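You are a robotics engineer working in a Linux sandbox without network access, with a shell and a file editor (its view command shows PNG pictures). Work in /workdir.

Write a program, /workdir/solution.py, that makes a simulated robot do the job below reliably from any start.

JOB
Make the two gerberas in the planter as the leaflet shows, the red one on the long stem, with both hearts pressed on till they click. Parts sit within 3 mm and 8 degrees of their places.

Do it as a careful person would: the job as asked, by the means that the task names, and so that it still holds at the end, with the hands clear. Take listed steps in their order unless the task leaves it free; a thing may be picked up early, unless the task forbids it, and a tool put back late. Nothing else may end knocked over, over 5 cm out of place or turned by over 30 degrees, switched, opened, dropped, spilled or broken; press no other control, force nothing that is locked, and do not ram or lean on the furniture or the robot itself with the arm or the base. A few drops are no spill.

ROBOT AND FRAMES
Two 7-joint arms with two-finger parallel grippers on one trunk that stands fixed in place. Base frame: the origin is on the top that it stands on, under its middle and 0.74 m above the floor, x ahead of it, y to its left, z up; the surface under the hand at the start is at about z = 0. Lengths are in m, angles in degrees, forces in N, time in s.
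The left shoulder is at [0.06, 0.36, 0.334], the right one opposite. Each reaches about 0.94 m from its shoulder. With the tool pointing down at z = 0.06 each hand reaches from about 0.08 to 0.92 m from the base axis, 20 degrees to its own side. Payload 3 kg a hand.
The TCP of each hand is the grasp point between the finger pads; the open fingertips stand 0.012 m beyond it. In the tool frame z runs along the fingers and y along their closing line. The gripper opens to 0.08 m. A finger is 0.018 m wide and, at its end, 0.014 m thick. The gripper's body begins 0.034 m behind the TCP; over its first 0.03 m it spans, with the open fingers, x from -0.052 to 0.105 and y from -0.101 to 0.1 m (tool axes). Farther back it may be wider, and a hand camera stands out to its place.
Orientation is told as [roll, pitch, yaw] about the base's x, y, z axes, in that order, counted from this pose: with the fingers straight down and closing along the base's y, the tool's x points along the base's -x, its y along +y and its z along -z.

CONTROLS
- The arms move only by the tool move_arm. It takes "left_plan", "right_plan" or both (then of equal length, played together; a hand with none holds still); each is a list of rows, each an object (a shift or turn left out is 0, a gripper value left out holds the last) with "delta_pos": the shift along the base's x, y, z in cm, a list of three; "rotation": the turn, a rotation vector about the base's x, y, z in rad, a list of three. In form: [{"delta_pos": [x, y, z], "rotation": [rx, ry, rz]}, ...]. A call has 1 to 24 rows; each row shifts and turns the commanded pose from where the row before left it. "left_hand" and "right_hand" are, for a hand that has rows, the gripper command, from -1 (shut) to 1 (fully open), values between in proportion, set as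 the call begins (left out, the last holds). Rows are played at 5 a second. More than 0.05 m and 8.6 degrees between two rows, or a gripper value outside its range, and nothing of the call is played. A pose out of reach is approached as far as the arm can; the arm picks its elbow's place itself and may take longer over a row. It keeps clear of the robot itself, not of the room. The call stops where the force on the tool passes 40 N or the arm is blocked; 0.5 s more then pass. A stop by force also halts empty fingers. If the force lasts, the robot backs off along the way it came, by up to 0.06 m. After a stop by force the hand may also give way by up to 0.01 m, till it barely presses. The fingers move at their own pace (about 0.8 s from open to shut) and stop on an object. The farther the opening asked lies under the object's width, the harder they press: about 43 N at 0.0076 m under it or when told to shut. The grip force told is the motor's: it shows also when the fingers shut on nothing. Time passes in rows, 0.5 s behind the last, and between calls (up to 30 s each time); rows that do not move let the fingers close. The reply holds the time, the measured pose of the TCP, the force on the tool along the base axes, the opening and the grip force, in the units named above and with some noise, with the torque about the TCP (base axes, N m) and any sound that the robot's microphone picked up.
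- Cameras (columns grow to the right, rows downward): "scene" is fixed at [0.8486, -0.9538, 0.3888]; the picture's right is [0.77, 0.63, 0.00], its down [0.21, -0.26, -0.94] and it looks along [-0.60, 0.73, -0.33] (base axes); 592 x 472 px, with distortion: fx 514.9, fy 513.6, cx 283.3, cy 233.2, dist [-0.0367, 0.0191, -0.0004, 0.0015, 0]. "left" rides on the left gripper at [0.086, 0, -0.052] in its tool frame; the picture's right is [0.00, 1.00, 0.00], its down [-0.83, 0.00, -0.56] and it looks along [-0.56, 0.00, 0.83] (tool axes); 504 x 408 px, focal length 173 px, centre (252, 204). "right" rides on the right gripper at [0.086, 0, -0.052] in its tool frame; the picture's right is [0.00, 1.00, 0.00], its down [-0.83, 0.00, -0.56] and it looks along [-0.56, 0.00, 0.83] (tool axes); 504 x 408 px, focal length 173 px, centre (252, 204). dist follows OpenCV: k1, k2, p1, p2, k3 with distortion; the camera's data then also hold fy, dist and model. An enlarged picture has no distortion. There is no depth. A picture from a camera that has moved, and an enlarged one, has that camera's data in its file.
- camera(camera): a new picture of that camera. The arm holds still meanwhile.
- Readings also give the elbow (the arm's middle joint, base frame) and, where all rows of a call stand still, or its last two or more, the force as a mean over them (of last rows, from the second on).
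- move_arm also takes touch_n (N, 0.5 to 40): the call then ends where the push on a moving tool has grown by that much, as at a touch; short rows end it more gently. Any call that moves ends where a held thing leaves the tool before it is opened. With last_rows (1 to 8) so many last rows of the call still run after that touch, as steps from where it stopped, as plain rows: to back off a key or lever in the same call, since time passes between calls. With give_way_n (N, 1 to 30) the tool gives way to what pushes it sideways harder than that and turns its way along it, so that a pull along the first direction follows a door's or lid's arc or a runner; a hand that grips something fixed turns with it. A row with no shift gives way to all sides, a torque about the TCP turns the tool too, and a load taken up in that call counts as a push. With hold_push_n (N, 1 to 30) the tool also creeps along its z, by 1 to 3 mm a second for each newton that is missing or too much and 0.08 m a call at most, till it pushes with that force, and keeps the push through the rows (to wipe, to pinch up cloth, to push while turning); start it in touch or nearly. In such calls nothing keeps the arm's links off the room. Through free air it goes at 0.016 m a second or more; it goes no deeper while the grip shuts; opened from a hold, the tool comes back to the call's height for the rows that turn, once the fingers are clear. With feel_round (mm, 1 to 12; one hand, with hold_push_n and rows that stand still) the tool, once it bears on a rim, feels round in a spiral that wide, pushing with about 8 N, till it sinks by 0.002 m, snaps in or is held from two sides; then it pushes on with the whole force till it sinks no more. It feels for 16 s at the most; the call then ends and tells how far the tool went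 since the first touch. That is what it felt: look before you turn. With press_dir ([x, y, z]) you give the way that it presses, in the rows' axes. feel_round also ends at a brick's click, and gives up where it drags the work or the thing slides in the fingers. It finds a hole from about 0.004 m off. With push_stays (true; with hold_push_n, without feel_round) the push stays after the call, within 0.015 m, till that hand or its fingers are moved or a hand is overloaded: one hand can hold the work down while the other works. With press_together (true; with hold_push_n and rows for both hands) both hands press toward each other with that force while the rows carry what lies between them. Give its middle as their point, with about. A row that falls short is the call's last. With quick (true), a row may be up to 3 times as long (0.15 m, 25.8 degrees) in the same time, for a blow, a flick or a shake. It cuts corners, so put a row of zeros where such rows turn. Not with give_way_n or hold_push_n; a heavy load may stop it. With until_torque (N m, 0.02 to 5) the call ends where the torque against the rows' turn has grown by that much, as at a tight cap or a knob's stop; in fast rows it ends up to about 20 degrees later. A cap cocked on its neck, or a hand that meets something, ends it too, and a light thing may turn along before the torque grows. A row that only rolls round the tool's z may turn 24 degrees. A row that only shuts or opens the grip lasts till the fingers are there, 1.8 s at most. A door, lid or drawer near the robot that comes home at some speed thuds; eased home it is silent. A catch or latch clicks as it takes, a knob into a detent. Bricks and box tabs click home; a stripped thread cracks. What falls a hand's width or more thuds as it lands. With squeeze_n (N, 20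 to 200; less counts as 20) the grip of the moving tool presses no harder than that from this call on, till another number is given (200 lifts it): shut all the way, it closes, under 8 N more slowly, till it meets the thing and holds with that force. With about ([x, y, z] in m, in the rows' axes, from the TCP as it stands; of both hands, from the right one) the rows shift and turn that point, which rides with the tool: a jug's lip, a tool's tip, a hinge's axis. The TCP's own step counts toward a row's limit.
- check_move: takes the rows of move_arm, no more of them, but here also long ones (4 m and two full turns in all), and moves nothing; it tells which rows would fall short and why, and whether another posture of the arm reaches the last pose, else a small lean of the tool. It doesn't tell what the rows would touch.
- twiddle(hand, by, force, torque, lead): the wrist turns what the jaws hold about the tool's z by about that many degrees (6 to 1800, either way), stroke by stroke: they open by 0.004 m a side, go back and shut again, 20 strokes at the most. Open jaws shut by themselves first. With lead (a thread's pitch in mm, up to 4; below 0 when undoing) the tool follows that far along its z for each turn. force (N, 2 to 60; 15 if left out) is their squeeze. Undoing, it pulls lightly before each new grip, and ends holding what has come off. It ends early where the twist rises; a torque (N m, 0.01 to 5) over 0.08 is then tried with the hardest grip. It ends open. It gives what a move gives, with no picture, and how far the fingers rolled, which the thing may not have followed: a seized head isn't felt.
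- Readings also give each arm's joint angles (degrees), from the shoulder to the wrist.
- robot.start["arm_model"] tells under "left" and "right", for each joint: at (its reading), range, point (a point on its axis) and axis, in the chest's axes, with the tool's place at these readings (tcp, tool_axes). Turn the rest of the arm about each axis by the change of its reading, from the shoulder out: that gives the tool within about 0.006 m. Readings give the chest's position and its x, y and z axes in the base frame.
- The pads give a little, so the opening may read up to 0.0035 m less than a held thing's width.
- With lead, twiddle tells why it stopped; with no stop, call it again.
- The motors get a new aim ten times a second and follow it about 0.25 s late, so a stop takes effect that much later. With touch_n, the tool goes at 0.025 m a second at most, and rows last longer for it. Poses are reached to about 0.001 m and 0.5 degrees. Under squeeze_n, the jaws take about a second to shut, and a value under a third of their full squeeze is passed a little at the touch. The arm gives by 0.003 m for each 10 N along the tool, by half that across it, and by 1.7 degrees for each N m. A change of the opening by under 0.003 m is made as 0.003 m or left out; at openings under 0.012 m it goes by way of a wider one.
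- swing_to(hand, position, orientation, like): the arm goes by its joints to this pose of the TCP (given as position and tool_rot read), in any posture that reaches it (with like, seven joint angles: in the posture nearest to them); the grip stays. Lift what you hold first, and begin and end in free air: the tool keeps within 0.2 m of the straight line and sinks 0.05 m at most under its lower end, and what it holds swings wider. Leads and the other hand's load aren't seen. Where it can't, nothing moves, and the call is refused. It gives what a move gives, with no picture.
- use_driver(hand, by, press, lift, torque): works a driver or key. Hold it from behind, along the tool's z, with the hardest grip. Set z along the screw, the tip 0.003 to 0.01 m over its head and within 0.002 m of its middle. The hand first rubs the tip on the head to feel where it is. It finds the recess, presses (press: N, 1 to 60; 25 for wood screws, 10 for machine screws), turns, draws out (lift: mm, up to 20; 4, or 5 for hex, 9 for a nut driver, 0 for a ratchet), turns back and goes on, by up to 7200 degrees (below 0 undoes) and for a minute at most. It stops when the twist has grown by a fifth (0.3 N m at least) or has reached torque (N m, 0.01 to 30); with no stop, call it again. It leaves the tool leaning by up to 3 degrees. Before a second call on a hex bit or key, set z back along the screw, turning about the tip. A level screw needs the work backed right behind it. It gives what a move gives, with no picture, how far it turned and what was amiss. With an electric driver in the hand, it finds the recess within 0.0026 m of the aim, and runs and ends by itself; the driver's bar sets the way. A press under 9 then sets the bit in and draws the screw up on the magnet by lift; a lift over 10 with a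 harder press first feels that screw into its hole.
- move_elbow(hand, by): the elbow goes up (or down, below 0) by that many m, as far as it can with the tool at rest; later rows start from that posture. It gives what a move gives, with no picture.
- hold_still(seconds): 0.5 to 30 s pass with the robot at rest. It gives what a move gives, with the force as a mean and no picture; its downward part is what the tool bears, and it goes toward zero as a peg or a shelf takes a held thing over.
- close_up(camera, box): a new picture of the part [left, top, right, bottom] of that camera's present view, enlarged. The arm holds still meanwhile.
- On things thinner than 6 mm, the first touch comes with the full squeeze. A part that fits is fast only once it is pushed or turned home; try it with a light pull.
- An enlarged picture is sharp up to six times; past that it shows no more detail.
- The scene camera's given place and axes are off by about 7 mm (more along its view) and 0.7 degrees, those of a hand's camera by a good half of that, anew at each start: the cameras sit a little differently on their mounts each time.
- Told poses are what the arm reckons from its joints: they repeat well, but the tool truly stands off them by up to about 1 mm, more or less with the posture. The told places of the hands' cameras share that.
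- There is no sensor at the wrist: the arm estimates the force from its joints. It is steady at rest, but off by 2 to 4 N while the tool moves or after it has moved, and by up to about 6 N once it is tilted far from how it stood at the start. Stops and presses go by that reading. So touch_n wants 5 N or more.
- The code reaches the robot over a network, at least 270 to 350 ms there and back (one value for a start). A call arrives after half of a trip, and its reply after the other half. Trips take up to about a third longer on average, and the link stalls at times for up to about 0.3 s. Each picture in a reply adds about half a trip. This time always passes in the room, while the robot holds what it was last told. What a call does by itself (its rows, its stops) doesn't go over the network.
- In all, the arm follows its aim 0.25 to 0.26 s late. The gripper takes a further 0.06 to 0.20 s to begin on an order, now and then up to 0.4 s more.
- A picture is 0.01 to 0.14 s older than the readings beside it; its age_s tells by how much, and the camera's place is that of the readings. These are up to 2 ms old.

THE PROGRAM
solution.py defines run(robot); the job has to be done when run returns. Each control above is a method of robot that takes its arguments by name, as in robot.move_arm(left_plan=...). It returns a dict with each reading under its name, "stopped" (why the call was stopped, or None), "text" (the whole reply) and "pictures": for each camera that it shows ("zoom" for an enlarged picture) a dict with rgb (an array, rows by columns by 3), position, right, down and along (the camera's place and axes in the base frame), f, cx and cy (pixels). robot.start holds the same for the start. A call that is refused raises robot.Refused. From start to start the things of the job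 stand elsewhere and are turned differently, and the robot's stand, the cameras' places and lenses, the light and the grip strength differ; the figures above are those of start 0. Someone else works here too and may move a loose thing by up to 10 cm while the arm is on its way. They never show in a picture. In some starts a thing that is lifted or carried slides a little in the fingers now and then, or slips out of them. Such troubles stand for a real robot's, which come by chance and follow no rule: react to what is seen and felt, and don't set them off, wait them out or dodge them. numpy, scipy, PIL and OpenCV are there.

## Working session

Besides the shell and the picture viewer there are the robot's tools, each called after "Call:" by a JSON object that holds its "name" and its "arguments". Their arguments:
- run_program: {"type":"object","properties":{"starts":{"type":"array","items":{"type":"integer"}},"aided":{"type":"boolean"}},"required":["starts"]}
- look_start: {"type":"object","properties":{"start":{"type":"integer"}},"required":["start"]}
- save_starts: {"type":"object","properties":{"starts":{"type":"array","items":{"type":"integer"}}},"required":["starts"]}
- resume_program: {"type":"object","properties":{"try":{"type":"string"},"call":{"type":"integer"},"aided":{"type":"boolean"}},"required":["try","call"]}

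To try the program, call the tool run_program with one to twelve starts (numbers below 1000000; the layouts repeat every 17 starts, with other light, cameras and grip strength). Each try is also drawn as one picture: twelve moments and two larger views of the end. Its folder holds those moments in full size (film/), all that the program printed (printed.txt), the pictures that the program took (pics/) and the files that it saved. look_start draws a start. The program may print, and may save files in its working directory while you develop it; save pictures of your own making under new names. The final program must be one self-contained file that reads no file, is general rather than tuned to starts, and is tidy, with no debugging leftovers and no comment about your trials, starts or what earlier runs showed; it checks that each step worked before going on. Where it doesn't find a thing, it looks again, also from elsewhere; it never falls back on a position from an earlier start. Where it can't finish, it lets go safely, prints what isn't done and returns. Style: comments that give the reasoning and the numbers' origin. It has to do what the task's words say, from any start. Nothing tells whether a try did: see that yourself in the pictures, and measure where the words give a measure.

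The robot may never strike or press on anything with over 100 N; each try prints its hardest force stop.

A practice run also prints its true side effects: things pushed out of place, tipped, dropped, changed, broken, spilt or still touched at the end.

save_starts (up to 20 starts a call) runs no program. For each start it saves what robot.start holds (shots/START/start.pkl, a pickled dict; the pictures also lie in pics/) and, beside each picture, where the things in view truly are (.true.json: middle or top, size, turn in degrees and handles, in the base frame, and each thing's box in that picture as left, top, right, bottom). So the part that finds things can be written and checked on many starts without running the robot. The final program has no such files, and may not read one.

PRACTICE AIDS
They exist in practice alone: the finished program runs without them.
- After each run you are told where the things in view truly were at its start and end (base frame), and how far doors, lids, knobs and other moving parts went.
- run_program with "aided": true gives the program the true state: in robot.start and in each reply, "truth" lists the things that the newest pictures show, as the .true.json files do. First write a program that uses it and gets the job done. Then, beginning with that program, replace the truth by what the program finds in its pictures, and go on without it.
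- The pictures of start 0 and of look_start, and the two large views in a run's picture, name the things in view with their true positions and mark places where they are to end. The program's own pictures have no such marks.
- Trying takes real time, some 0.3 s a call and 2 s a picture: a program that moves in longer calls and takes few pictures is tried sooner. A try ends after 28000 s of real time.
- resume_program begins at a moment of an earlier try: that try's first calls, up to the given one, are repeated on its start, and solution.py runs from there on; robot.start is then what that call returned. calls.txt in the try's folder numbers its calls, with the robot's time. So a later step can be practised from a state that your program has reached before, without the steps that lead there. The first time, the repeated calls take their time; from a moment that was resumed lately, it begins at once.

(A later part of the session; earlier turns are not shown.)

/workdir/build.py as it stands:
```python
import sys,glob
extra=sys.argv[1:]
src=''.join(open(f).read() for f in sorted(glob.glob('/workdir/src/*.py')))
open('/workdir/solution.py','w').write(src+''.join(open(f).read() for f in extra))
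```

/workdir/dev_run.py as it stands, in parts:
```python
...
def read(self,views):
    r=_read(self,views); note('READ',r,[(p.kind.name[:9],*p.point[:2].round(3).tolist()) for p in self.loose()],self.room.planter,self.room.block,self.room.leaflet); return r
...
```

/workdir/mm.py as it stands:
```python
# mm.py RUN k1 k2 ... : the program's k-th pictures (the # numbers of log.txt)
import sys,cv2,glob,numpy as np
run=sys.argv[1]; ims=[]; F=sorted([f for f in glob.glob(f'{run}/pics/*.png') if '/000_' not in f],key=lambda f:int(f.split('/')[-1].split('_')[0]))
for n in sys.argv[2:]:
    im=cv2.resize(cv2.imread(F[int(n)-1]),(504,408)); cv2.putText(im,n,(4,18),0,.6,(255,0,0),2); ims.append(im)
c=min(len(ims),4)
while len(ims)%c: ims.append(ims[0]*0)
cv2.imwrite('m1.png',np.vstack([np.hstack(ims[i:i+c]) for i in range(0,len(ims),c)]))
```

```bash
cd /workdir && sed -n 290,560p src/f_job.py
```

```text
            return np.ravel([np.cross(axes @ seat @ ray, x[6:] - eye - axes @ x[:3]) for eye, axes, ray in sightings])

        # The scales are the doubts: of a sighting, of the seat as the robot's data give it, of the arm's height.
        fit = least_squares(lambda x: np.r_[misses(x) / 0.0002, x[:3] / 0.003, x[3:6] / 0.005, (x[8] - ring.point[2]) / 0.0005],
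                            np.r_[np.zeros(6), ring.point], x_scale=0.001)
        if abs(misses(fit.x)).max() > 0.0007:
            raise Lost(f"the views for setting up the {hand.name} camera disagree")
        hand.mount, hand.calibrated, hand.shunned = fit.x[:6], True, []

    def measure(self, hand, route, axes, outline, point, name):
        """Where a thing is, from the route's first look and, if there is room, from the second."""
        aside = route.aside(axes)
        q, free = hand.arm.solve(np.linspace(hand.tcp, aside, 4), axes, hand.arm.swivel(hand.q))
        clear = free.min() > 0.03 and gaps(self.room, hand, q, other_q=hand.other.q, low=True, **route.scene).min() > 0.008
        eyes, rays, height = [], [], point[2]
        for reach in (0.015, 0.004):
            view = hand.look_at(point, reach + 0.025)
            ray, match = outline.sight(view, point, UP, reach)
            if match < 0.35:
                raise Lost(f"the {name} is not where it was")
            eyes, rays = eyes + [view.eye], rays + [ray]
            point, miss = meeting_point(eyes, rays, height, 0.0007)
            if len(rays) == 2 or not clear or not hand.can_go(aside):
                break
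            hand.go(aside, wary=True)
        if miss > 0.0008:
            raise Lost(f"two views of the {name} disagree")
        return point


# ---------------------------------------------------------------- the job

class Job(Bench):
    """Taking the parts and fitting them."""

    def destination(self, kind, flower, room):
        """Where a part's foot goes in, how deep, and what it is meant to touch there."""
        if kind in STEMS:
            return self.sockets[flower], SOCKET_DEPTH, [room.planter]
        tip = self.sockets[flower] + (STEMS[flower].height - SOCKET_DEPTH) * UP
        rings = [step[flower] for step in STEPS].index(kind) - 1
        own = [part for part in room.parts if apart(part.point, tip) < 0.01]
        if self.flowers[flower]:
            tip = self.flowers[flower][0].point
        return tip, PIN - rings * SEPAL.height, own

    def in_bloom(self):
        """The room as it will be with both flowers standing."""
        room = Room()
        room.leaflet, room.planter, room.block = self.room.leaflet, self.room.planter, self.room.block
        room.parts = [part for part in self.loose() if part.kind not in STEMS]
        for socket, stem in zip(self.sockets, STEMS):
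            tip = socket + (stem.height - SOCKET_DEPTH) * UP
            room.parts += [Part(stem, tip), Part(LARGE_RED, tip - 0.019 * UP), Part(SMALL_RED, tip - 0.008 * UP)]
        return room

    def choose(self, room, part, flower=None):
        """The best grasp: one with which the part goes straight to its flower, else one to fetch it to a better place."""
        direct, fetch, placing = [], [], []
        for shift in (0, 0.021, -0.021):
            for pitch in FETCHING_PITCHES:
                for hand in self.hands:
                    # An upright tool grips best, and a hand that is at work already saves a change of arms.
                    cost = 0.008 * abs(pitch) + 0.15 * abs(shift) + 0.0005 * (hand in self.resting)
                    taking = ease(room, hand, pick_route(part, pitch, shift))
                    fetch.append(Grasp(taking - cost, hand, pitch, shift, False))
                    if flower is not None and pitch in PLACING_PITCHES and not shift:
                        fitting = ease(room, hand, place_route(as_gripped(part.kind, pitch), *self.destination(part.kind, flower, room)))
                        direct.append(Grasp(min(taking, fitting) - cost, hand, pitch, shift, True))
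                        placing.append(fitting - cost)
                if max(grasp.worth for grasp in direct or fetch) > 0.018 - 0.008 * abs(pitch):
                    break
            if part.kind in STEMS or max(grasp.worth for grasp in fetch) > 0.012:
                break
        best, fetch = (max(grasps, key=lambda grasp: grasp.worth) for grasps in (direct or fetch, fetch))
        return best if part.kind in STEMS or best.worth > min(fetch.worth, max(placing, default=1)) - 0.005 else fetch

    def pick(self, part, grasp):
        hand, kind, route = grasp.hand, part.kind, pick_route(part, grasp.pitch, grasp.shift)
        if not hand.calibrated:
            self.calibrate(hand)
        hand.grip(route.scene["opening"])
        axes = self.approach(hand, route)
        part.point = self.measure(hand, route, axes, outline_of(kind), part.point, kind.name)
        first, _, near, grip = route.places(axes)
        try:
            hand.go(near, axes, wary=True)
            hand.go(grip, wary=True)
            hand.settle(grip)
            expected = Part(kind, (part.point - hand.tcp) @ hand.axes, UP @ hand.axes)
            # Seen this flat, an outline's small errors count for more; they drop out of the part's later shifts.
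            seen = hand.seen(expected, whole=False)
            if np.linalg.norm(seen.point - expected.point) > 0.003:
                raise Lost(f"the {kind.name} has moved")
            hand.bias = 0 if kind in STEMS else expected.point - seen.point
            hand.grip(0)
            if not hand.holds(kind):
                raise Lost(f"the fingers missed the {kind.name}")
            expected.point[1] = 0
            held = hand.seen(expected, whole=False)
        except Trouble:
            hand.grip(route.scene["opening"])
            hand.go(hand.tcp + first - grip)
            raise
        hand.held = Part(kind, held.point + hand.bias, held.axis)
        self.room.parts.remove(part)
        hand.go(first)
        hand.check_held()
        if kind in STEMS:
            hand.held = hand.seen(hand.held)

    def lower(self, hand, mouth, depth):
        """Thread the held part and bring it to bear. Returns how far it stays above its seat."""
        foot = hand.held.foot()
        # The chamfers catch it from 1.9 mm off; where it lands on the rim, a step to each side is tried.
        for along, beside in ((0, 0), (0.002, 0), (-0.002, 0), (0, 0.002), (0, -0.002)):
            hand.settle(mouth + 0.003 * UP + along * camera_side(hand.axes) + beside * hand.axes[:, 1], foot)
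            # Heights are known to about 2 mm, and the arm gives by 2 mm under a few newtons.
            bears = hand.push(-(0.007 + depth) * UP, 7) or hand.push(-0.003 * UP, 7)
            hand.check_held()
            short = hand.carried().foot()[2] - mouth[2] + depth
            if short < depth - 0.004:
                break
            hand.rise(0.005)
        if not bears:
            raise Lost("there is nothing under the hand")
        return short

    def press_home(self, hand, spot, axis_place):
        """Press down in steps of some 7 N until the click is heard, keeping a spot of the tool over the stem's place."""
        hand.sounds, start = "", hand.force[2]
        while not hand.sounds and hand.force[2] - start < 26 and hand.strain[2] > -0.02:
            if hand.push(level(axis_place - hand.tcp - hand.axes @ spot) - 0.004 * UP, 15) and not hand.strain.any():
                break
        hand.rise(0.0005)
        return any(word in hand.sounds for word in ("snap", "click"))

    def place(self, hand, flower):
        kind, fitted = hand.held.kind, self.flowers[flower]
        mouth, depth, skip = self.destination(kind, flower, self.room)
        route = place_route(hand.held, mouth, depth, skip)
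        axes = self.approach(hand, route)
        hand.check_held()
        if kind in STEMS:
            mouth = self.sockets[flower] = self.measure(hand, route, axes, SOCKET_OUTLINE, mouth, "socket")
        else:
            mouth = fitted[0].point = self.measure(hand, route, axes, pin_outline(len(fitted) - 1), mouth, "stem's tip")
        hand.go(mouth + 0.015 * UP - axes @ hand.held.foot(), axes)
        hand.check_held()
        seen = hand.seen(hand.held)
        seen.point += hand.bias
        note("SLIDE", ((seen.point - hand.held.point) * 1000).round(2), np.degrees(seen.axis - hand.held.axis).round(1))
        hand.held = seen
        short = self.lower(hand, mouth, depth)
        note("SHORT", kind.name, round(1000 * short, 1))
        if short > (0.004 if kind is HEART else 0.0025):
            hand.rise(depth - short + 0.02)
            raise Trouble(f"the {kind.name} stopped {1000 * short:.0f} mm short of its seat")
        clicked = kind is not HEART or self.press_home(hand, hand.held.foot(), mouth)
        # The stem has 1 degree of play in its socket and stays as it is left, so it is set upright again.
        hand.go(hand.tcp + level(mouth - hand.carried().foot()))
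        part = hand.carried()
        hand.grip(route.scene["opening"])
        hand.held = None
        fitted.append(part)
        self.room.parts.append(part)
        hand.rise(0.09)
        if not clicked:
            print("the heart did not click")

    def free_spot(self, hand, flower):
        """A bare place on the table that this hand reaches, and from which its part can go straight to its flower."""
        room, kind = self.in_bloom(), hand.held.kind
        room.parts += self.loose(SHORT_STEM) + self.loose(LONG_STEM)
        grid = GRID[::17, ::17].reshape(-1, 3)
        grid = grid[[cv2.pointPolygonTest(self.table, (x, y), True) > 0.02 for x, y, _ in grid]]
        free = np.minimum.reduce([room.distance(grid + 0.01 * UP)] + [to_plinth(grid, h.arm.shoulder) for h in self.hands])
        target = self.destination(kind, flower, room)
        placer = max(self.hands, key=lambda h: ease(room, h, place_route(as_gripped(kind, 0), *target)) + 0.002 * (h is hand))
        # Room of more than 8 cm is no better; then the nearer place wins.
        worth = np.minimum(free - kind.radius, 0.08) - 0.05 * (apart(grid, hand.tcp) + apart(grid, target[0]))
        best, spot = SCANT, None
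        for i in np.argsort(-worth):
            if best < 0.02 and free[i] > kind.radius + 0.015:
                gap = ease(room, placer, pick_route(Part(kind, grid[i] + kind.height * UP), 0))
                if gap > best:
                    gap = min(gap, ease(self.room, hand, place_route(hand.held, grid[i], 0, [])))
                if gap > best:
                    best, spot = gap, grid[i]
        if spot is None:
            raise Trouble(f"no place to lay the {kind.name} down")
        return spot

    def lay_down(self, hand, flower):
        route = place_route(hand.held, self.free_spot(hand, flower), 0, [])
        axes = self.approach(hand, route)
        hand.check_held()
        hand.go(route.places(axes)[-2], axes, wary=True)
        hand.push(-0.013 * UP, 6)
        hand.check_held()
        hand.go(hand.tcp)
        part = hand.carried()
        hand.grip(route.scene["opening"])
        hand.held = None
        self.room.parts.append(Part(part.kind, level(part.point) + part.kind.height * UP))
        hand.go(hand.tcp - 0.09 * axes[:, 2])

    def clear_the_way(self):
        """Move one of the parts that the standing flowers would make hard to get at. Tells whether there was one."""
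        for part in self.loose():
            if part.kind not in STEMS:
                later = self.choose(self.in_bloom(), part).worth
                if later < 0.008:
                    grasp = self.choose(self.room, part)
                    if grasp.worth > max(later + 0.004, -0.01):
                        self.pick(part, grasp)
                        self.lay_down(grasp.hand, int(part.kind.colour == "red"))
                        return True
        return False

    def advance(self, kind, flower):
        """One try at the next part of a flower: it ends fitted, or laid where it is easier to take."""
        hand = next((hand for hand in self.hands if hand.held), None)
        if hand is None:
            if not self.flowers[0] and self.clear_the_way():
                return
            if not self.loose(kind):
                raise Lost(f"the {kind.name} was not found")
            grasp, part = max(((self.choose(self.room, part, flower), part) for part in self.loose(kind)),
                              key=lambda option: option[0].worth + 0.1 * option[0].direct)
            self.pick(part, grasp)
            hand = grasp.hand
            if not grasp.direct:
                return self.lay_down(hand, flower)
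        route = place_route(hand.held, *self.destination(kind, flower, self.room))
        if hand.held.kind is kind and route.pitch > -0.1 and ease(self.room, hand, route) > 0:
            self.place(hand, flower)
        else:
            self.lay_down(hand, flower)

    def fit(self, kind, flower):
        before, lost = len(self.flowers[flower]), False
        for _ in range(12):
            try:
                if lost:
                    self.take_stock()
                lost = False
                self.advance(kind, flower)
            except Trouble as trouble:
                print(trouble)
                lost = lost or isinstance(trouble, Lost)
            if len(self.flowers[flower]) > before:
                for hand in self.hands:
                    hand.shunned = []
                return
        raise Trouble(f"the {kind.name} could not be fitted")

    def work(self):
        self.survey()
        for step in STEPS:
            for flower, kind in enumerate(step):
                self.fit(kind, flower)
        for hand in self.hands:
            self.rest(hand, hand.other.q[None])
```

```bash
cd /workdir && python3 build.py dev_truth.py dev_log.py dev_run.py && python3 -c "import ast;ast.parse(open('solution.py').read())" && ls runs | tail -5
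```

```text
013_start49
013_start50
014_start51
015_start51
016_start51
```

Call:
{"name": "run_program", "arguments": {"starts": [51], "aided": true}}

```text
start 51: the program ran to its end; ended at 566 s after 449 calls; force stops 0; side effects: gb red stem is still touched; picture: runs/017_start51/film.png
truly, at the start (base frame, m): stick planter middle [0.245, -0.263, 0.026], turned 68.0 degrees; long green stem middle [0.341, -0.1, 0.083], turned 53.0 degrees; green sepal ring middle [0.082, -0.2, 0.006], turned 174.0 degrees; large red petal ring middle [0.246, -0.012, 0.006], turned 173.0 degrees; small red petal ring middle [0.345, -0.389, 0.006], turned -42.0 degrees; short green stem middle [0.421, -0.161, 0.066], turned 53.0 degrees; green sepal ring middle [0.535, -0.541, 0.006], turned 144.0 degrees; large yellow petal ring middle [0.505, -0.276, 0.006], turned 121.0 degrees; small yellow petal ring middle [0.098, 0.068, 0.006], turned 41.0 degrees; brown flower heart middle [0.249, 0.127, 0.007], turned 31.0 degrees; brown flower heart middle [0.577, -0.195, 0.007], turned -92.0 degrees; leaflet middle [0.616, -0.026, 0.133], turned -45.0 degrees; stem block middle [0.381, -0.131, 0.015], turned -37.0 degrees
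truly, at the end (base frame, m): stick planter middle [0.245, -0.263, 0.026], turned 68.0 degrees; long green stem middle [0.254, -0.24, 0.175], turned 57.0 degrees; green sepal ring middle [0.082, -0.2, 0.006], turned 174.0 degrees; large red petal ring middle [0.246, -0.012, 0.006], turned 173.0 degrees; small red petal ring middle [0.345, -0.389, 0.006], turned -42.0 degrees; short green stem middle [0.223, -0.316, 0.086], turned -8.0 degrees; green sepal ring middle [0.535, -0.541, 0.006], turned 144.0 degrees; large yellow petal ring middle [0.505, -0.276, 0.006], turned 121.0 degrees; small yellow petal ring middle [0.098, 0.068, 0.006], turned 41.0 degrees; brown flower heart middle [0.249, 0.127, 0.007], turned 31.0 degrees; brown flower heart middle [0.577, -0.195, 0.007], turned -92.0 degrees; stem block middle [0.381, -0.13, 0.015], turned -37.0 degrees; leaflet middle [0.616, -0.026, 0.133], turned -45.0 degrees
the long stem is not between the fingers as it should be
the socket is not where it was
the long stem is not between the fingers as it should be
the socket is not where it was
the long stem is not between the fingers as it should be
the socket is not where it was
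the long stem is not between the fingers as it should be
the socket is not where it was
the long stem is not between the fingers as it should be
the socket is not where it was
the long stem is not between the fingers as it should be
the socket is not where it was
GAVE UP the long stem could not be fitted
```

```bash
cd /workdir && cut -c1-230 runs/017_start51/log.txt | sed -n 1,230p
```

```text
1 1s move_arm left go<survey<work t=1.7 [0.4476,0.0079,0.4613] [-0.1,-0.1,0.1] F[-0.2,-1.0,-0.8] w=0.08 q=[36,-7,6,108,1,79,42]  
2 2s camera left look<survey<work #1  
3 4s move_arm right go<survey<work t=3.8 [0.2594,-0.4014,0.434] [0.0,-0.1,-0.1] F[0.5,0.9,-1.5] w=0.08 q=[5,-69,-9,153,-8,95,1]  
4 5s camera right look<survey<work #2  
5 8s swing_to left swing<follow<take_stock t=7.5 [0.3326,0.1305,0.7669] [0.1,-0.2,-40.2] F[1.2,-0.6,0.1] w=0.08 q=[35,-9,4,58,1,131,-1] dq=5.1  
6 10s swing_to right swing<follow<take_stock t=9.9 [0.3306,-0.3012,0.6526] [-1.3,0.2,16.8] F[-0.6,0.2,0.3] w=0.08 q=[21,-39,-4,105,-4,113,0] dq=1.3  
7 12s swing_to right swing<follow<take_stock t=12.3 [0.3329,-0.1298,0.7668] [-0.2,0.0,39.9] F[-1.8,1.5,-0.4] w=0.08 q=[37,-9,3,57,0,131,0] dq=3.4  
8 13s camera left look<look_closely<take_stock #3  
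9 14s close_up left look_closely<take_stock<survey #4  
10 15s close_up left look_closely<take_stock<survey #5  
11 16s close_up left look_closely<take_stock<survey #6  
12 17s close_up left look_closely<take_stock<survey #7  
13 18s close_up left look_closely<take_stock<survey #8  
14 19s close_up left look_closely<take_stock<survey #9  
15 20s close_up left look_closely<take_stock<survey #10  
16 21s camera right look<look_closely<take_stock #11  
17 22s close_up right look_closely<take_stock<survey #12  
18 23s close_up right look_closely<take_stock<survey #13  
19 24s close_up right look_closely<take_stock<survey #14  
20 25s close_up right look_closely<take_stock<survey #15  
21 26s close_up right look_closely<take_stock<survey #16  
22 27s close_up right look_closely<take_stock<survey #17  
READ True [('short ste', 0.427, -0.163), ('long stem', 0.348, -0.102), ('sepal rin', 0.089, -0.201), ('sepal rin', 0.544, -0.547), ('large yel', 0.514, -0.279), ('large red', 0.253, -0.013), ('small yel', 0.105, 0.067), ('small re
23 35s swing_to left swing<follow<travel t=27.1 [0.3977,0.0244,0.6271] [0.0,-0.1,11.6] F[1.0,0.0,0.6] w=0.08 q=[40,-8,4,84,0,104,56] dq=2.2  
24 38s swing_to left swing<follow<travel t=29.5 [0.3941,-0.0386,0.4504] [0.1,0.0,63.2] F[2.5,0.2,0.9] w=0.08 q=[45,-8,5,110,1,78,113] dq=4.9  
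25 39s swing_to left swing<follow<travel t=31.6 [0.2533,-0.013,0.2411] [-0.1,0.1,50.6] F[1.4,-0.4,-0.8] w=0.08 q=[64,-14,-1,149,0,45,114] dq=1.0  
26 40s close_up left look_at<calibrate<survey #18  
   sight 0.82 [-8.3  5.9  0. ]
27 43s swing_to left swing<follow<travel t=35.8 [0.253,-0.013,0.2411] [-0.2,-0.2,-59.5] F[2.0,0.8,1.0] w=0.08 q=[62,-14,0,149,0,45,3] dq=0.4  
28 45s close_up left look_at<calibrate<survey #19  
   sight 0.80 [0.2 0.6 0. ]
29 47s swing_to left swing<follow<travel t=40.5 [0.2529,-0.0132,0.2405] [0.1,0.1,174.8] F[2.6,1.2,-1.3] w=0.08 q=[63,-14,-1,149,0,45,-122] dq=0.8  
30 48s close_up left look_at<calibrate<survey #20  
   sight 0.85 [-9.2 -5.2  0. ]
31 50s move_arm left go<calibrate<survey t=42.6 [0.2979,-0.0768,0.1614] [-0.1,0.0,175.0] F[1.2,0.1,-1.1] w=0.08 q=[62,7,-1,138,0,35,-124]  
32 51s close_up left look_at<calibrate<survey #21  
   sight 0.80 [-8.2 -4.9  0. ]
33 53s move_arm left go<calibrate<survey t=44.8 [0.2531,-0.0129,0.0806] [0.1,0.1,175.0] F[1.3,-0.4,1.6] w=0.08 q=[62,10,1,152,0,17,-122]  
34 54s close_up left look_at<calibrate<survey #22  
   sight 0.83 [-7.5 -4.6  0. ]
35 55s move_arm left go<calibrate<survey t=46.8 [0.1833,-0.007,0.0811] [0.1,0.2,175.0] F[1.6,-0.2,-0.1] w=0.08 q=[67,7,4,158,-2,15,-112]  
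36 56s close_up left look_at<calibrate<survey #23  
   sight 0.78 [-7.3 -5.   0. ]
37 57s move_arm left go<calibrate<survey t=49.0 [0.2184,0.0501,0.1617] [0.2,0.1,174.9] F[2.0,-1.1,-0.1] w=0.08 q=[62,-15,1,165,0,30,-123]  
38 59s close_up left look_at<calibrate<survey #24  
   sight 0.79 [-8.1 -4.7  0. ]
39 62s swing_to left swing<follow<rest t=52.6 [0.2914,0.0845,0.4499] [0.1,0.1,-172.9] F[0.6,0.5,0.3] w=0.08 q=[50,-36,0,136,0,80,-123] dq=0.4  
40 63s swing_to left swing<follow<rest t=55.0 [0.2839,0.0409,0.6359] [0.3,0.0,-116.5] F[0.8,-0.4,0.4] w=0.08 q=[54,-23,1,97,0,106,-62] dq=1.1  
41 66s swing_to left swing<follow<rest t=57.5 [0.2382,0.0515,0.7668] [-0.1,-0.2,-59.7] F[3.1,-0.4,0.0] w=0.08 q=[58,-9,1,58,0,131,0] dq=1.7  
42 67s swing_to right swing<follow<travel t=59.9 [0.5894,-0.2739,0.5248] [0.1,0.3,-47.3] F[-0.9,2.1,0.4] w=0.08 q=[18,-3,-9,94,0,89,57] dq=10.8  
43 69s swing_to right swing<follow<travel t=62.3 [0.5443,-0.5472,0.2409] [-0.1,-0.2,-134.6] F[-0.1,1.3,-1.5] w=0.08 q=[-23,2,2,131,0,48,114] dq=2.0  
44 70s close_up right look_at<calibrate<survey #25  
   sight 0.79 [-8.6  5.8  0. ]
45 73s swing_to right swing<follow<travel t=66.6 [0.5435,-0.547,0.2407] [0.0,0.2,-17.7] F[-0.2,0.7,0.0] w=0.08 q=[-24,2,2,131,0,48,-4] dq=1.4  
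46 76s swing_to right swing<follow<travel t=70.4 [0.5441,-0.5469,0.2407] [0.0,-0.1,99.7] F[0.5,0.7,0.6] w=0.08 q=[-24,2,3,131,0,48,-121] dq=3.1  
47 77s close_up right look_at<calibrate<survey #26  
   sight 0.73 [-9.3  5.5  0. ]
48 80s swing_to right swing<follow<travel t=74.8 [0.5439,-0.5471,0.2406] [-0.1,-0.2,-19.9] F[-0.3,1.5,-1.4] w=0.08 q=[-21,2,0,131,0,47,-1] dq=0.4  
49 81s close_up right look_at<calibrate<survey #27  
   sight 0.74 [-9.6  5.9  0. ]
50 82s move_arm right go<calibrate<survey t=77.0 [0.5169,-0.4733,0.1613] [-0.1,-0.3,-19.9] F[0.4,1.2,0.9] w=0.08 q=[-17,4,3,143,-1,33,6]  
51 83s close_up right look_at<calibrate<survey #28  
   sight 0.70 [-9.   4.5  0. ]
52 84s move_arm right go<calibrate<survey t=79.2 [0.5445,-0.547,0.0809] [0.0,0.0,-19.9] F[1.1,1.5,-0.1] w=0.08 q=[-22,21,1,133,0,26,-1]  
53 85s close_up right look_at<calibrate<survey #29  
   sight 0.55 [-9.4  6.8  0. ]
54 87s move_arm right go<calibrate<survey t=81.2 [0.61,-0.5714,0.0806] [-0.1,0.1,-19.9] F[0.1,2.2,-0.2] w=0.08 q=[-21,29,0,118,0,32,-1]  
55 87s close_up right look_at<calibrate<survey #30  
   sight 0.60 [-11.    7.2   0. ]
56 89s move_arm right go<calibrate<survey t=83.4 [0.5608,-0.6167,0.1613] [0.0,-0.1,-19.9] F[0.2,1.4,-0.2] w=0.08 q=[-26,16,-1,125,0,39,-8]  
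57 90s close_up right look_at<calibrate<survey #31  
   sight 0.62 [-10.2   7.8   0. ]
READ True [('short ste', 0.42, -0.162), ('long stem', 0.342, -0.102), ('sepal rin', 0.083, -0.202), ('sepal rin', 0.536, -0.544), ('large yel', 0.507, -0.278), ('large red', 0.247, -0.014), ('small yel', 0.098, 0.066), ('small red
PICK short stem [ 0.42  -0.162  0.131] left worth 0.019 (0, 0, True)
58 102s move_arm left grip<pick<pick t=92.6 [0.2378,0.0516,0.7673] [0.0,-0.2,-59.8] F[2.7,-0.6,0.3] w=0.0196 q=[58,-9,1,58,0,131,0]  
59 104s swing_to right swing<follow<rest t=94.9 [0.5704,-0.6369,0.4865] [0.2,-0.3,-24.8] F[0.4,1.8,0.8] w=0.08 q=[-26,4,-3,91,0,85,-4] dq=2.7  
60 106s swing_to right swing<follow<rest t=97.0 [0.3685,-0.538,0.7675] [0.2,-0.2,-29.9] F[-0.7,0.1,-0.8] w=0.08 q=[-25,-9,-4,58,-1,131,1] dq=5.2  
61 107s swing_to left swing<follow<travel t=99.0 [0.3762,-0.1365,0.5224] [-0.3,-0.1,-69.9] F[1.5,-1.7,-0.9] w=0.0196 q=[55,7,2,82,0,91,-12] dq=1.6  
62 109s swing_to left swing<follow<travel t=101.0 [0.4204,-0.1622,0.2126] [-0.1,0.1,-79.7] F[3.3,0.2,-1.1] w=0.0196 q=[54,22,2,106,-1,51,-24] dq=1.7  
63 109s check_move left can_go<approach<pick  
64 110s close_up left look_at<measure<pick #32  
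   sight 0.87 [1.5 1.2 0. ]
65 111s check_move left can_go<measure<pick  
66 113s move_arm left go<measure<pick t=106.4 [0.4305,-0.2208,0.1532] [-0.1,0.1,-80.2] F[-0.5,-0.1,-0.6] w=0.0196 q=[55,36,2,94,-2,51,-22]  
67 115s close_up left look_at<measure<pick #33  
   sight 0.87 [-0.   0.4  0. ]
68 117s move_arm left go<pick<pick t=110.3 [0.4222,-0.1604,0.1435] [0.0,-0.2,-79.7] F[1.3,-0.6,-0.7] w=0.0196 q=[53,28,2,108,-2,43,-24]  
69 119s move_arm left go<pick<pick t=112.3 [0.4219,-0.1597,0.1132] [0.0,-0.1,-79.7] F[3.2,-0.5,-0.2] w=0.0196 q=[53,31,2,109,-2,40,-23]  
70 120s close_up left look_at<seen<seen #34  
   sight 0.83 [ 0.3 -0.  -0. ]
   seen [ -0.4   0.2 -18.2] [-0.1  0. ]
   true middle in tool [-1.  -1.1 47.2] tilt 0
71 121s move_arm left grip<pick<pick t=114.4 [0.4219,-0.1597,0.1132] [0.0,-0.1,-79.7] F[3.1,-0.3,0.2] w=0.0051 q=[53,31,2,109,-2,40,-23]  
72 122s close_up left look_at<seen<seen #35  
   sight 0.67 [0.6 0.2 0. ]
   seen [ -0.3   0.6 -18.2] [-0.1  0. ]
   true middle in tool [-1.  -1.1 47.2] tilt 0
73 125s move_arm left go<pick<pick t=116.6 [0.4213,-0.1594,0.2129] [0.0,0.0,-79.7] F[1.2,0.8,1.2] w=0.0051 q=[52,22,4,107,-2,51,-23]  
74 126s close_up left look_at<seen<seen #36  
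   sight 0.71 [0. 0. 0.]
75 127s close_up left look_at<seen<seen #37  
   seen [ -0.2   0.6 -18.2] [0.2 0.2]
   true middle in tool [-1.5 -0.6 46.9] tilt 0
76 131s swing_to right swing<follow<rest t=120.4 [0.4108,-0.2983,0.7669] [0.1,0.1,10.1] F[-0.7,0.8,-0.8] w=0.08 q=[9,-9,0,57,0,131,0] dq=0.6  
REFUSED swing_to it found no way there; nothing moved left [ 0.22  -0.324  0.205] [ 77.  34.  -0.  88.   0.  58. -63.]
77 133s check_move left trace<swing<follow  
78 140s move_arm left trace<swing<follow t=127.6 [0.2201,-0.3234,0.2044] [0.0,0.1,-140.0] F[-0.1,-1.2,0.4] w=0.0051 q=[42,44,46,87,-34,64,-45]  
79 142s check_move left can_go<approach<place  
80 143s close_up left look_at<measure<place #38  
   sight 0.75 [1.4 4.2 0. ]
81 144s move_arm left go<place<advance t=129.6 [0.2243,-0.3171,0.1795] [0.0,0.0,-140.0] F[0.8,-1.2,0.0] w=0.0051 q=[41,45,45,89,-35,61,-44]  
82 145s close_up left look_at<seen<seen #39  
   sight 0.66 [-0.2 -0.1  0. ]
83 146s close_up left look_at<seen<seen #40  
   seen [ -0.2   0.5 -18.2] [ 0.2 -0.1]
   true middle in tool [-0.9 -0.9 47.5] tilt 0
SLIDE [ 0.01 -0.05 -0.03] [ 0.  -0.2 -0. ]
84 148s move_arm left go<settle<lower t=131.9 [0.2242,-0.316,0.1684] [0.0,0.1,-140.1] F[2.8,-1.1,0.0] w=0.0051 q=[40,47,46,89,-38,60,-43]  
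85 149s move_arm left go<settle<lower t=132.9 [0.2252,-0.3172,0.1672] [0.0,0.0,-140.0] F[2.0,-0.5,0.1] w=0.0051 q=[40,47,46,89,-38,60,-43]  
86 150s move_arm left go<settle<lower t=134.0 [0.2248,-0.316,0.1682] [0.0,0.0,-140.0] F[2.4,-0.8,0.1] w=0.0051 q=[40,47,46,89,-38,60,-43]  
87 157s move_arm left push<lower<place t=139.2 [0.2245,-0.3157,0.1328] [0.1,0.0,-140.0] F[2.0,-0.5,-0.3] w=0.0051 q=[40,50,46,90,-41,58,-42] stopped in row 20 (left hand): the force on the tool changed by as much as was asked; the
SHORT short stem -0.0
88 159s move_arm left go<place<advance t=140.3 [0.2244,-0.3157,0.1328] [0.1,0.0,-140.0] F[2.0,-0.5,-0.4] w=0.0051 q=[40,50,46,90,-41,58,-42]  
89 160s move_arm left grip<place<advance t=141.5 [0.2243,-0.3156,0.1327] [0.2,0.5,-140.0] F[1.4,1.0,-0.4] w=0.0181 q=[40,50,46,90,-41,58,-41]  
90 161s move_arm left go<rise<place t=142.9 [0.2246,-0.3162,0.2222] [0.2,0.4,-140.0] F[1.6,0.5,-1.8] w=0.0181 q=[38,44,50,88,-36,66,-44]  
PICK long stem [ 0.342 -0.102  0.166] left worth 0.020 (0, 0, True)
91 162s move_arm left grip<pick<pick t=144.9 [0.2244,-0.3165,0.2221] [0.2,0.5,-140.0] F[1.3,0.6,-1.6] w=0.0211 q=[38,44,50,88,-36,66,-44]  
92 164s swing_to left swing<follow<travel t=147.4 [0.3417,-0.1019,0.248] [0.0,-0.2,-105.0] F[0.7,-0.8,0.2] w=0.0211 q=[56,5,3,126,0,49,-46] dq=3.0  
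93 165s check_move left can_go<approach<pick  
94 166s close_up left look_at<measure<pick #41  
   sight 0.81 [0.7 2.5 0. ]
95 166s check_move left can_go<measure<pick  
96 170s move_arm left go<measure<pick t=152.9 [0.325,-0.1617,0.1879] [0.0,0.0,-105.1] F[0.0,0.2,0.2] w=0.0211 q=[58,17,5,119,-2,44,-41]  
97 171s close_up left look_at<measure<pick #42  
   sight 0.92 [-0.3 -0.4  0. ]
98 173s move_arm left go<pick<pick t=156.9 [0.343,-0.1004,0.1773] [0.1,-0.1,-105.1] F[0.4,-0.4,1.0] w=0.0211 q=[54,12,4,129,-1,40,-46]  
99 175s move_arm left go<pick<pick t=158.9 [0.3419,-0.1,0.1474] [0.0,0.0,-105.1] F[2.3,-1.3,1.0] w=0.0211 q=[54,15,4,130,-2,36,-45]  
100 176s close_up left look_at<seen<seen #43  
   sight 0.78 [ 0.  -0.8  0. ]
   seen [ -1.1   0.4 -18.1] [0. 0.]
   true middle in tool [-0.2 -0.9 64.4] tilt 0
101 178s move_arm left grip<pick<pick t=160.9 [0.3419,-0.1,0.1476] [0.0,0.0,-105.1] F[2.3,-1.3,0.9] w=0.0053 q=[54,15,4,130,-2,36,-45]  
102 179s close_up left look_at<seen<seen #44  
   sight 0.61 [ 0.5 -0.6  0. ]
   seen [ -0.8   0.6 -18.1] [0. 0.]
   true middle in tool [-0.2 -0.9 64.6] tilt 0
103 181s move_arm left go<pick<pick t=163.1 [0.3418,-0.1009,0.2473] [0.0,0.0,-105.1] F[2.8,-0.5,-0.3] w=0.0053 q=[53,5,6,126,-1,49,-46]  
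104 182s close_up left look_at<seen<seen #45  
   sight 0.69 [-0.1 -0.1  0. ]
105 184s close_up left look_at<seen<seen #46  
   seen [ -0.    0.5 -18.4] [0.1 0.1]
   true middle in tool [-0.3 -0.7 64.3] tilt 0
106 186s swing_to left swing<follow<travel t=166.3 [0.2632,-0.2177,0.2389] [0.1,0.1,-114.9] F[1.9,-0.1,-0.5] w=0.0053 q=[70,16,1,111,0,53,-44] dq=1.0  
107 187s check_move left can_go<approach<place  
108 188s close_up left look_at<measure<place #47  
   sight 0.82 [0.6 0.5 0. ]
109 189s check_move left can_go<measure<place  
110 192s move_arm left go<measure<place t=170.7 [0.2409,-0.2649,0.2204] [0.1,0.1,-114.9] F[3.2,-0.4,0.5] w=0.0053 q=[72,24,2,102,-1,54,-40]  
111 193s close_up left look_at<measure<place #48  
   sight 0.88 [0.3 0.8 0. ]
112 195s move_arm left go<place<advance t=172.7 [0.267,-0.2098,0.2156] [-0.2,0.2,-114.9] F[1.9,1.1,-1.2] w=0.0053 q=[68,18,2,113,-1,50,-44]  
113 196s close_up left look_at<seen<seen #49  
   sight 0.58 [-0.  -0.2 -0. ]
114 198s close_up left look_at<seen<seen #50  
   true middle in tool [-0.8 -0.6 64.6] tilt 0
>>> the long stem is not between the fingers as it should be
115 200s swing_to right swing<follow<take_stock t=175.8 [0.3322,-0.1295,0.7669] [0.0,0.1,40.0] F[-0.3,0.3,-1.5] w=0.08 q=[39,-9,1,57,0,131,0] dq=1.4  
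116 202s camera right look<look_closely<take_stock #51  
117 203s close_up right look_closely<take_stock<fit #52  
118 204s close_up right look_closely<take_stock<fit #53  
119 206s close_up right look_closely<take_stock<fit #54  
120 207s close_up right look_closely<take_stock<fit #55  
121 208s close_up right look_closely<take_stock<fit #56  
122 209s close_up right look_closely<take_stock<fit #57  
123 210s close_up right look_closely<take_stock<fit #58  
READ False [('sepal rin', 0.083, -0.202), ('sepal rin', 0.536, -0.544), ('large yel', 0.507, -0.278), ('large red', 0.247, -0.014), ('small yel', 0.098, 0.066), ('small red', 0.347, -0.392), ('heart', 0.577, -0.197), ('heart', 0.2
124 214s swing_to right swing<follow<take_stock t=182.7 [0.4147,-0.325,0.7672] [0.0,0.1,5.7] F[-0.2,1.9,0.7] w=0.08 q=[6,-8,-1,57,0,132,0] dq=0.8  
125 215s camera right look<look_closely<take_stock #59  
126 216s close_up right look_closely<take_stock<fit #60  
127 217s close_up right look_closely<take_stock<fit #61  
128 219s close_up right look_closely<take_stock<fit #62  
129 220s close_up right look_closely<take_stock<fit #63  
130 221s close_up right look_closely<take_stock<fit #64  
READ False [('sepal rin', 0.534, -0.542), ('large yel', 0.505, -0.278), ('small yel', 0.098, 0.068), ('small red', 0.345, -0.39), ('heart', 0.577, -0.196), ('heart', 0.248, 0.126)] (array([ 0.228, -0.304,  0.052]), np.float64(1.16
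131 231s swing_to right swing<follow<take_stock t=191.3 [0.3322,-0.1299,0.7666] [0.0,0.1,40.2] F[0.7,1.7,0.4] w=0.08 q=[38,-9,1,57,0,131,0] dq=2.0  
132 233s swing_to right swing<follow<take_stock t=193.2 [0.155,-0.0163,0.767] [-0.1,0.3,74.5] F[2.1,1.2,-0.4] w=0.08 q=[72,-8,2,57,0,132,0] dq=2.9  
133 234s camera right look<look_closely<take_stock #65  
134 235s close_up right look_closely<take_stock<fit #66  
135 236s close_up right look_closely<take_stock<fit #67  
136 238s close_up right look_closely<take_stock<fit #68  
137 239s close_up right look_closely<take_stock<fit #69  
138 240s close_up right look_closely<take_stock<fit #70  
139 241s close_up right look_closely<take_stock<fit #71  
READ True [('sepal rin', 0.534, -0.542), ('sepal rin', 0.076, -0.202), ('large yel', 0.505, -0.278), ('large red', 0.246, -0.014), ('small yel', 0.098, 0.068), ('small red', 0.345, -0.39), ('heart', 0.577, -0.196), ('heart', 0.248
140 255s swing_to left swing<follow<travel t=204.6 [0.2479,-0.2557,0.2392] [0.0,0.2,-114.9] F[3.3,0.1,-0.8] w=0.0053 q=[73,22,0,103,0,55,-42] dq=0.8  
141 256s check_move left can_go<approach<place  
142 257s close_up left look_at<measure<place #72  
   sight 0.08 [-12.3  -7.6  -0. ]
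>>> the socket is not where it was
143 260s swing_to left swing<follow<withdraw t=207.3 [0.194,-0.1421,0.2997] [-0.1,0.2,-116.4] F[0.5,0.2,0.5] w=0.0053 q=[72,-3,3,127,0,56,-41] dq=2.8  
144 263s swing_to right swing<follow<take_stock t=209.3 [0.3329,-0.1301,0.7667] [0.1,0.2,40.1] F[-1.8,0.1,1.3] w=0.08 q=[40,-8,0,57,0,131,0] dq=0.1  
145 264s camera right look<look_closely<take_stock #73  
146 266s close_up right look_closely<take_stock<fit #74  
147 267s close_up right look_closely<take_stock<fit #75  
148 268s close_up right look_closely<take_stock<fit #76  
149 269s close_up right look_closely<take_stock<fit #77  
150 270s close_up right look_closely<take_stock<fit #78  
151 271s close_up right look_closely<take_stock<fit #79  
152 272s close_up right look_closely<take_stock<fit #80  
READ False [('sepal rin', 0.534, -0.544), ('sepal rin', 0.08, -0.206), ('large yel', 0.506, -0.278), ('large red', 0.246, -0.014), ('small red', 0.346, -0.392), ('heart', 0.578, -0.196), ('heart', 0.25, 0.128)] (array([ 0.246, -0.
153 279s swing_to right swing<follow<take_stock t=217.3 [0.4143,-0.3252,0.7666] [0.0,0.1,5.7] F[0.2,0.4,-1.0] w=0.08 q=[6,-9,-1,58,0,131,0] dq=0.8  
154 280s camera right look<look_closely<take_stock #81  
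155 281s close_up right look_closely<take_stock<fit #82  
156 282s close_up right look_closely<take_stock<fit #83  
157 283s close_up right look_closely<take_stock<fit #84  
158 284s close_up right look_closely<take_stock<fit #85  
159 285s close_up right look_closely<take_stock<fit #86  
READ False [('sepal rin', 0.534, -0.543), ('sepal rin', 0.08, -0.206), ('large yel', 0.505, -0.278), ('large red', 0.246, -0.014), ('small red', 0.345, -0.392), ('heart', 0.576, -0.197), ('heart', 0.25, 0.127)] (array([ 0.246, -0.
160 295s swing_to right swing<follow<take_stock t=226.0 [0.3324,-0.1307,0.7665] [0.0,0.1,40.0] F[0.8,0.2,-0.7] w=0.08 q=[38,-9,1,58,0,131,0] dq=2.3  
161 298s swing_to right swing<follow<take_stock t=228.2 [0.1548,-0.0168,0.7671] [-0.1,0.2,74.4] F[0.4,0.7,0.0] w=0.08 q=[70,-8,3,57,0,132,0] dq=4.0  
162 299s camera right look<look_closely<take_stock #87  
163 300s close_up right look_closely<take_stock<fit #88  
164 301s close_up right look_closely<take_stock<fit #89  
165 302s close_up right look_closely<take_stock<fit #90  
166 303s close_up right look_closely<take_stock<fit #91  
167 304s close_up right look_closely<take_stock<fit #92  
168 306s close_up right look_closely<take_stock<fit #93  
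READ False [('sepal rin', 0.082, -0.2), ('sepal rin', 0.534, -0.543), ('large yel', 0.505, -0.278), ('large red', 0.246, -0.014), ('small red', 0.345, -0.392), ('heart', 0.577, -0.197), ('heart', 0.25, 0.127)] (array([ 0.246, -0.2
169 318s swing_to left swing<follow<travel t=238.8 [0.2663,-0.2161,0.2394] [0.1,0.0,-109.9] F[2.6,-1.5,0.1] w=0.0053 q=[69,16,1,111,0,52,-39] dq=1.5  
170 319s check_move left can_go<approach<place  
```

```bash
cd /workdir && python3 mm.py runs/017_start51 39 40 45 46 47 48 49 50
```

```text
(no output)
```

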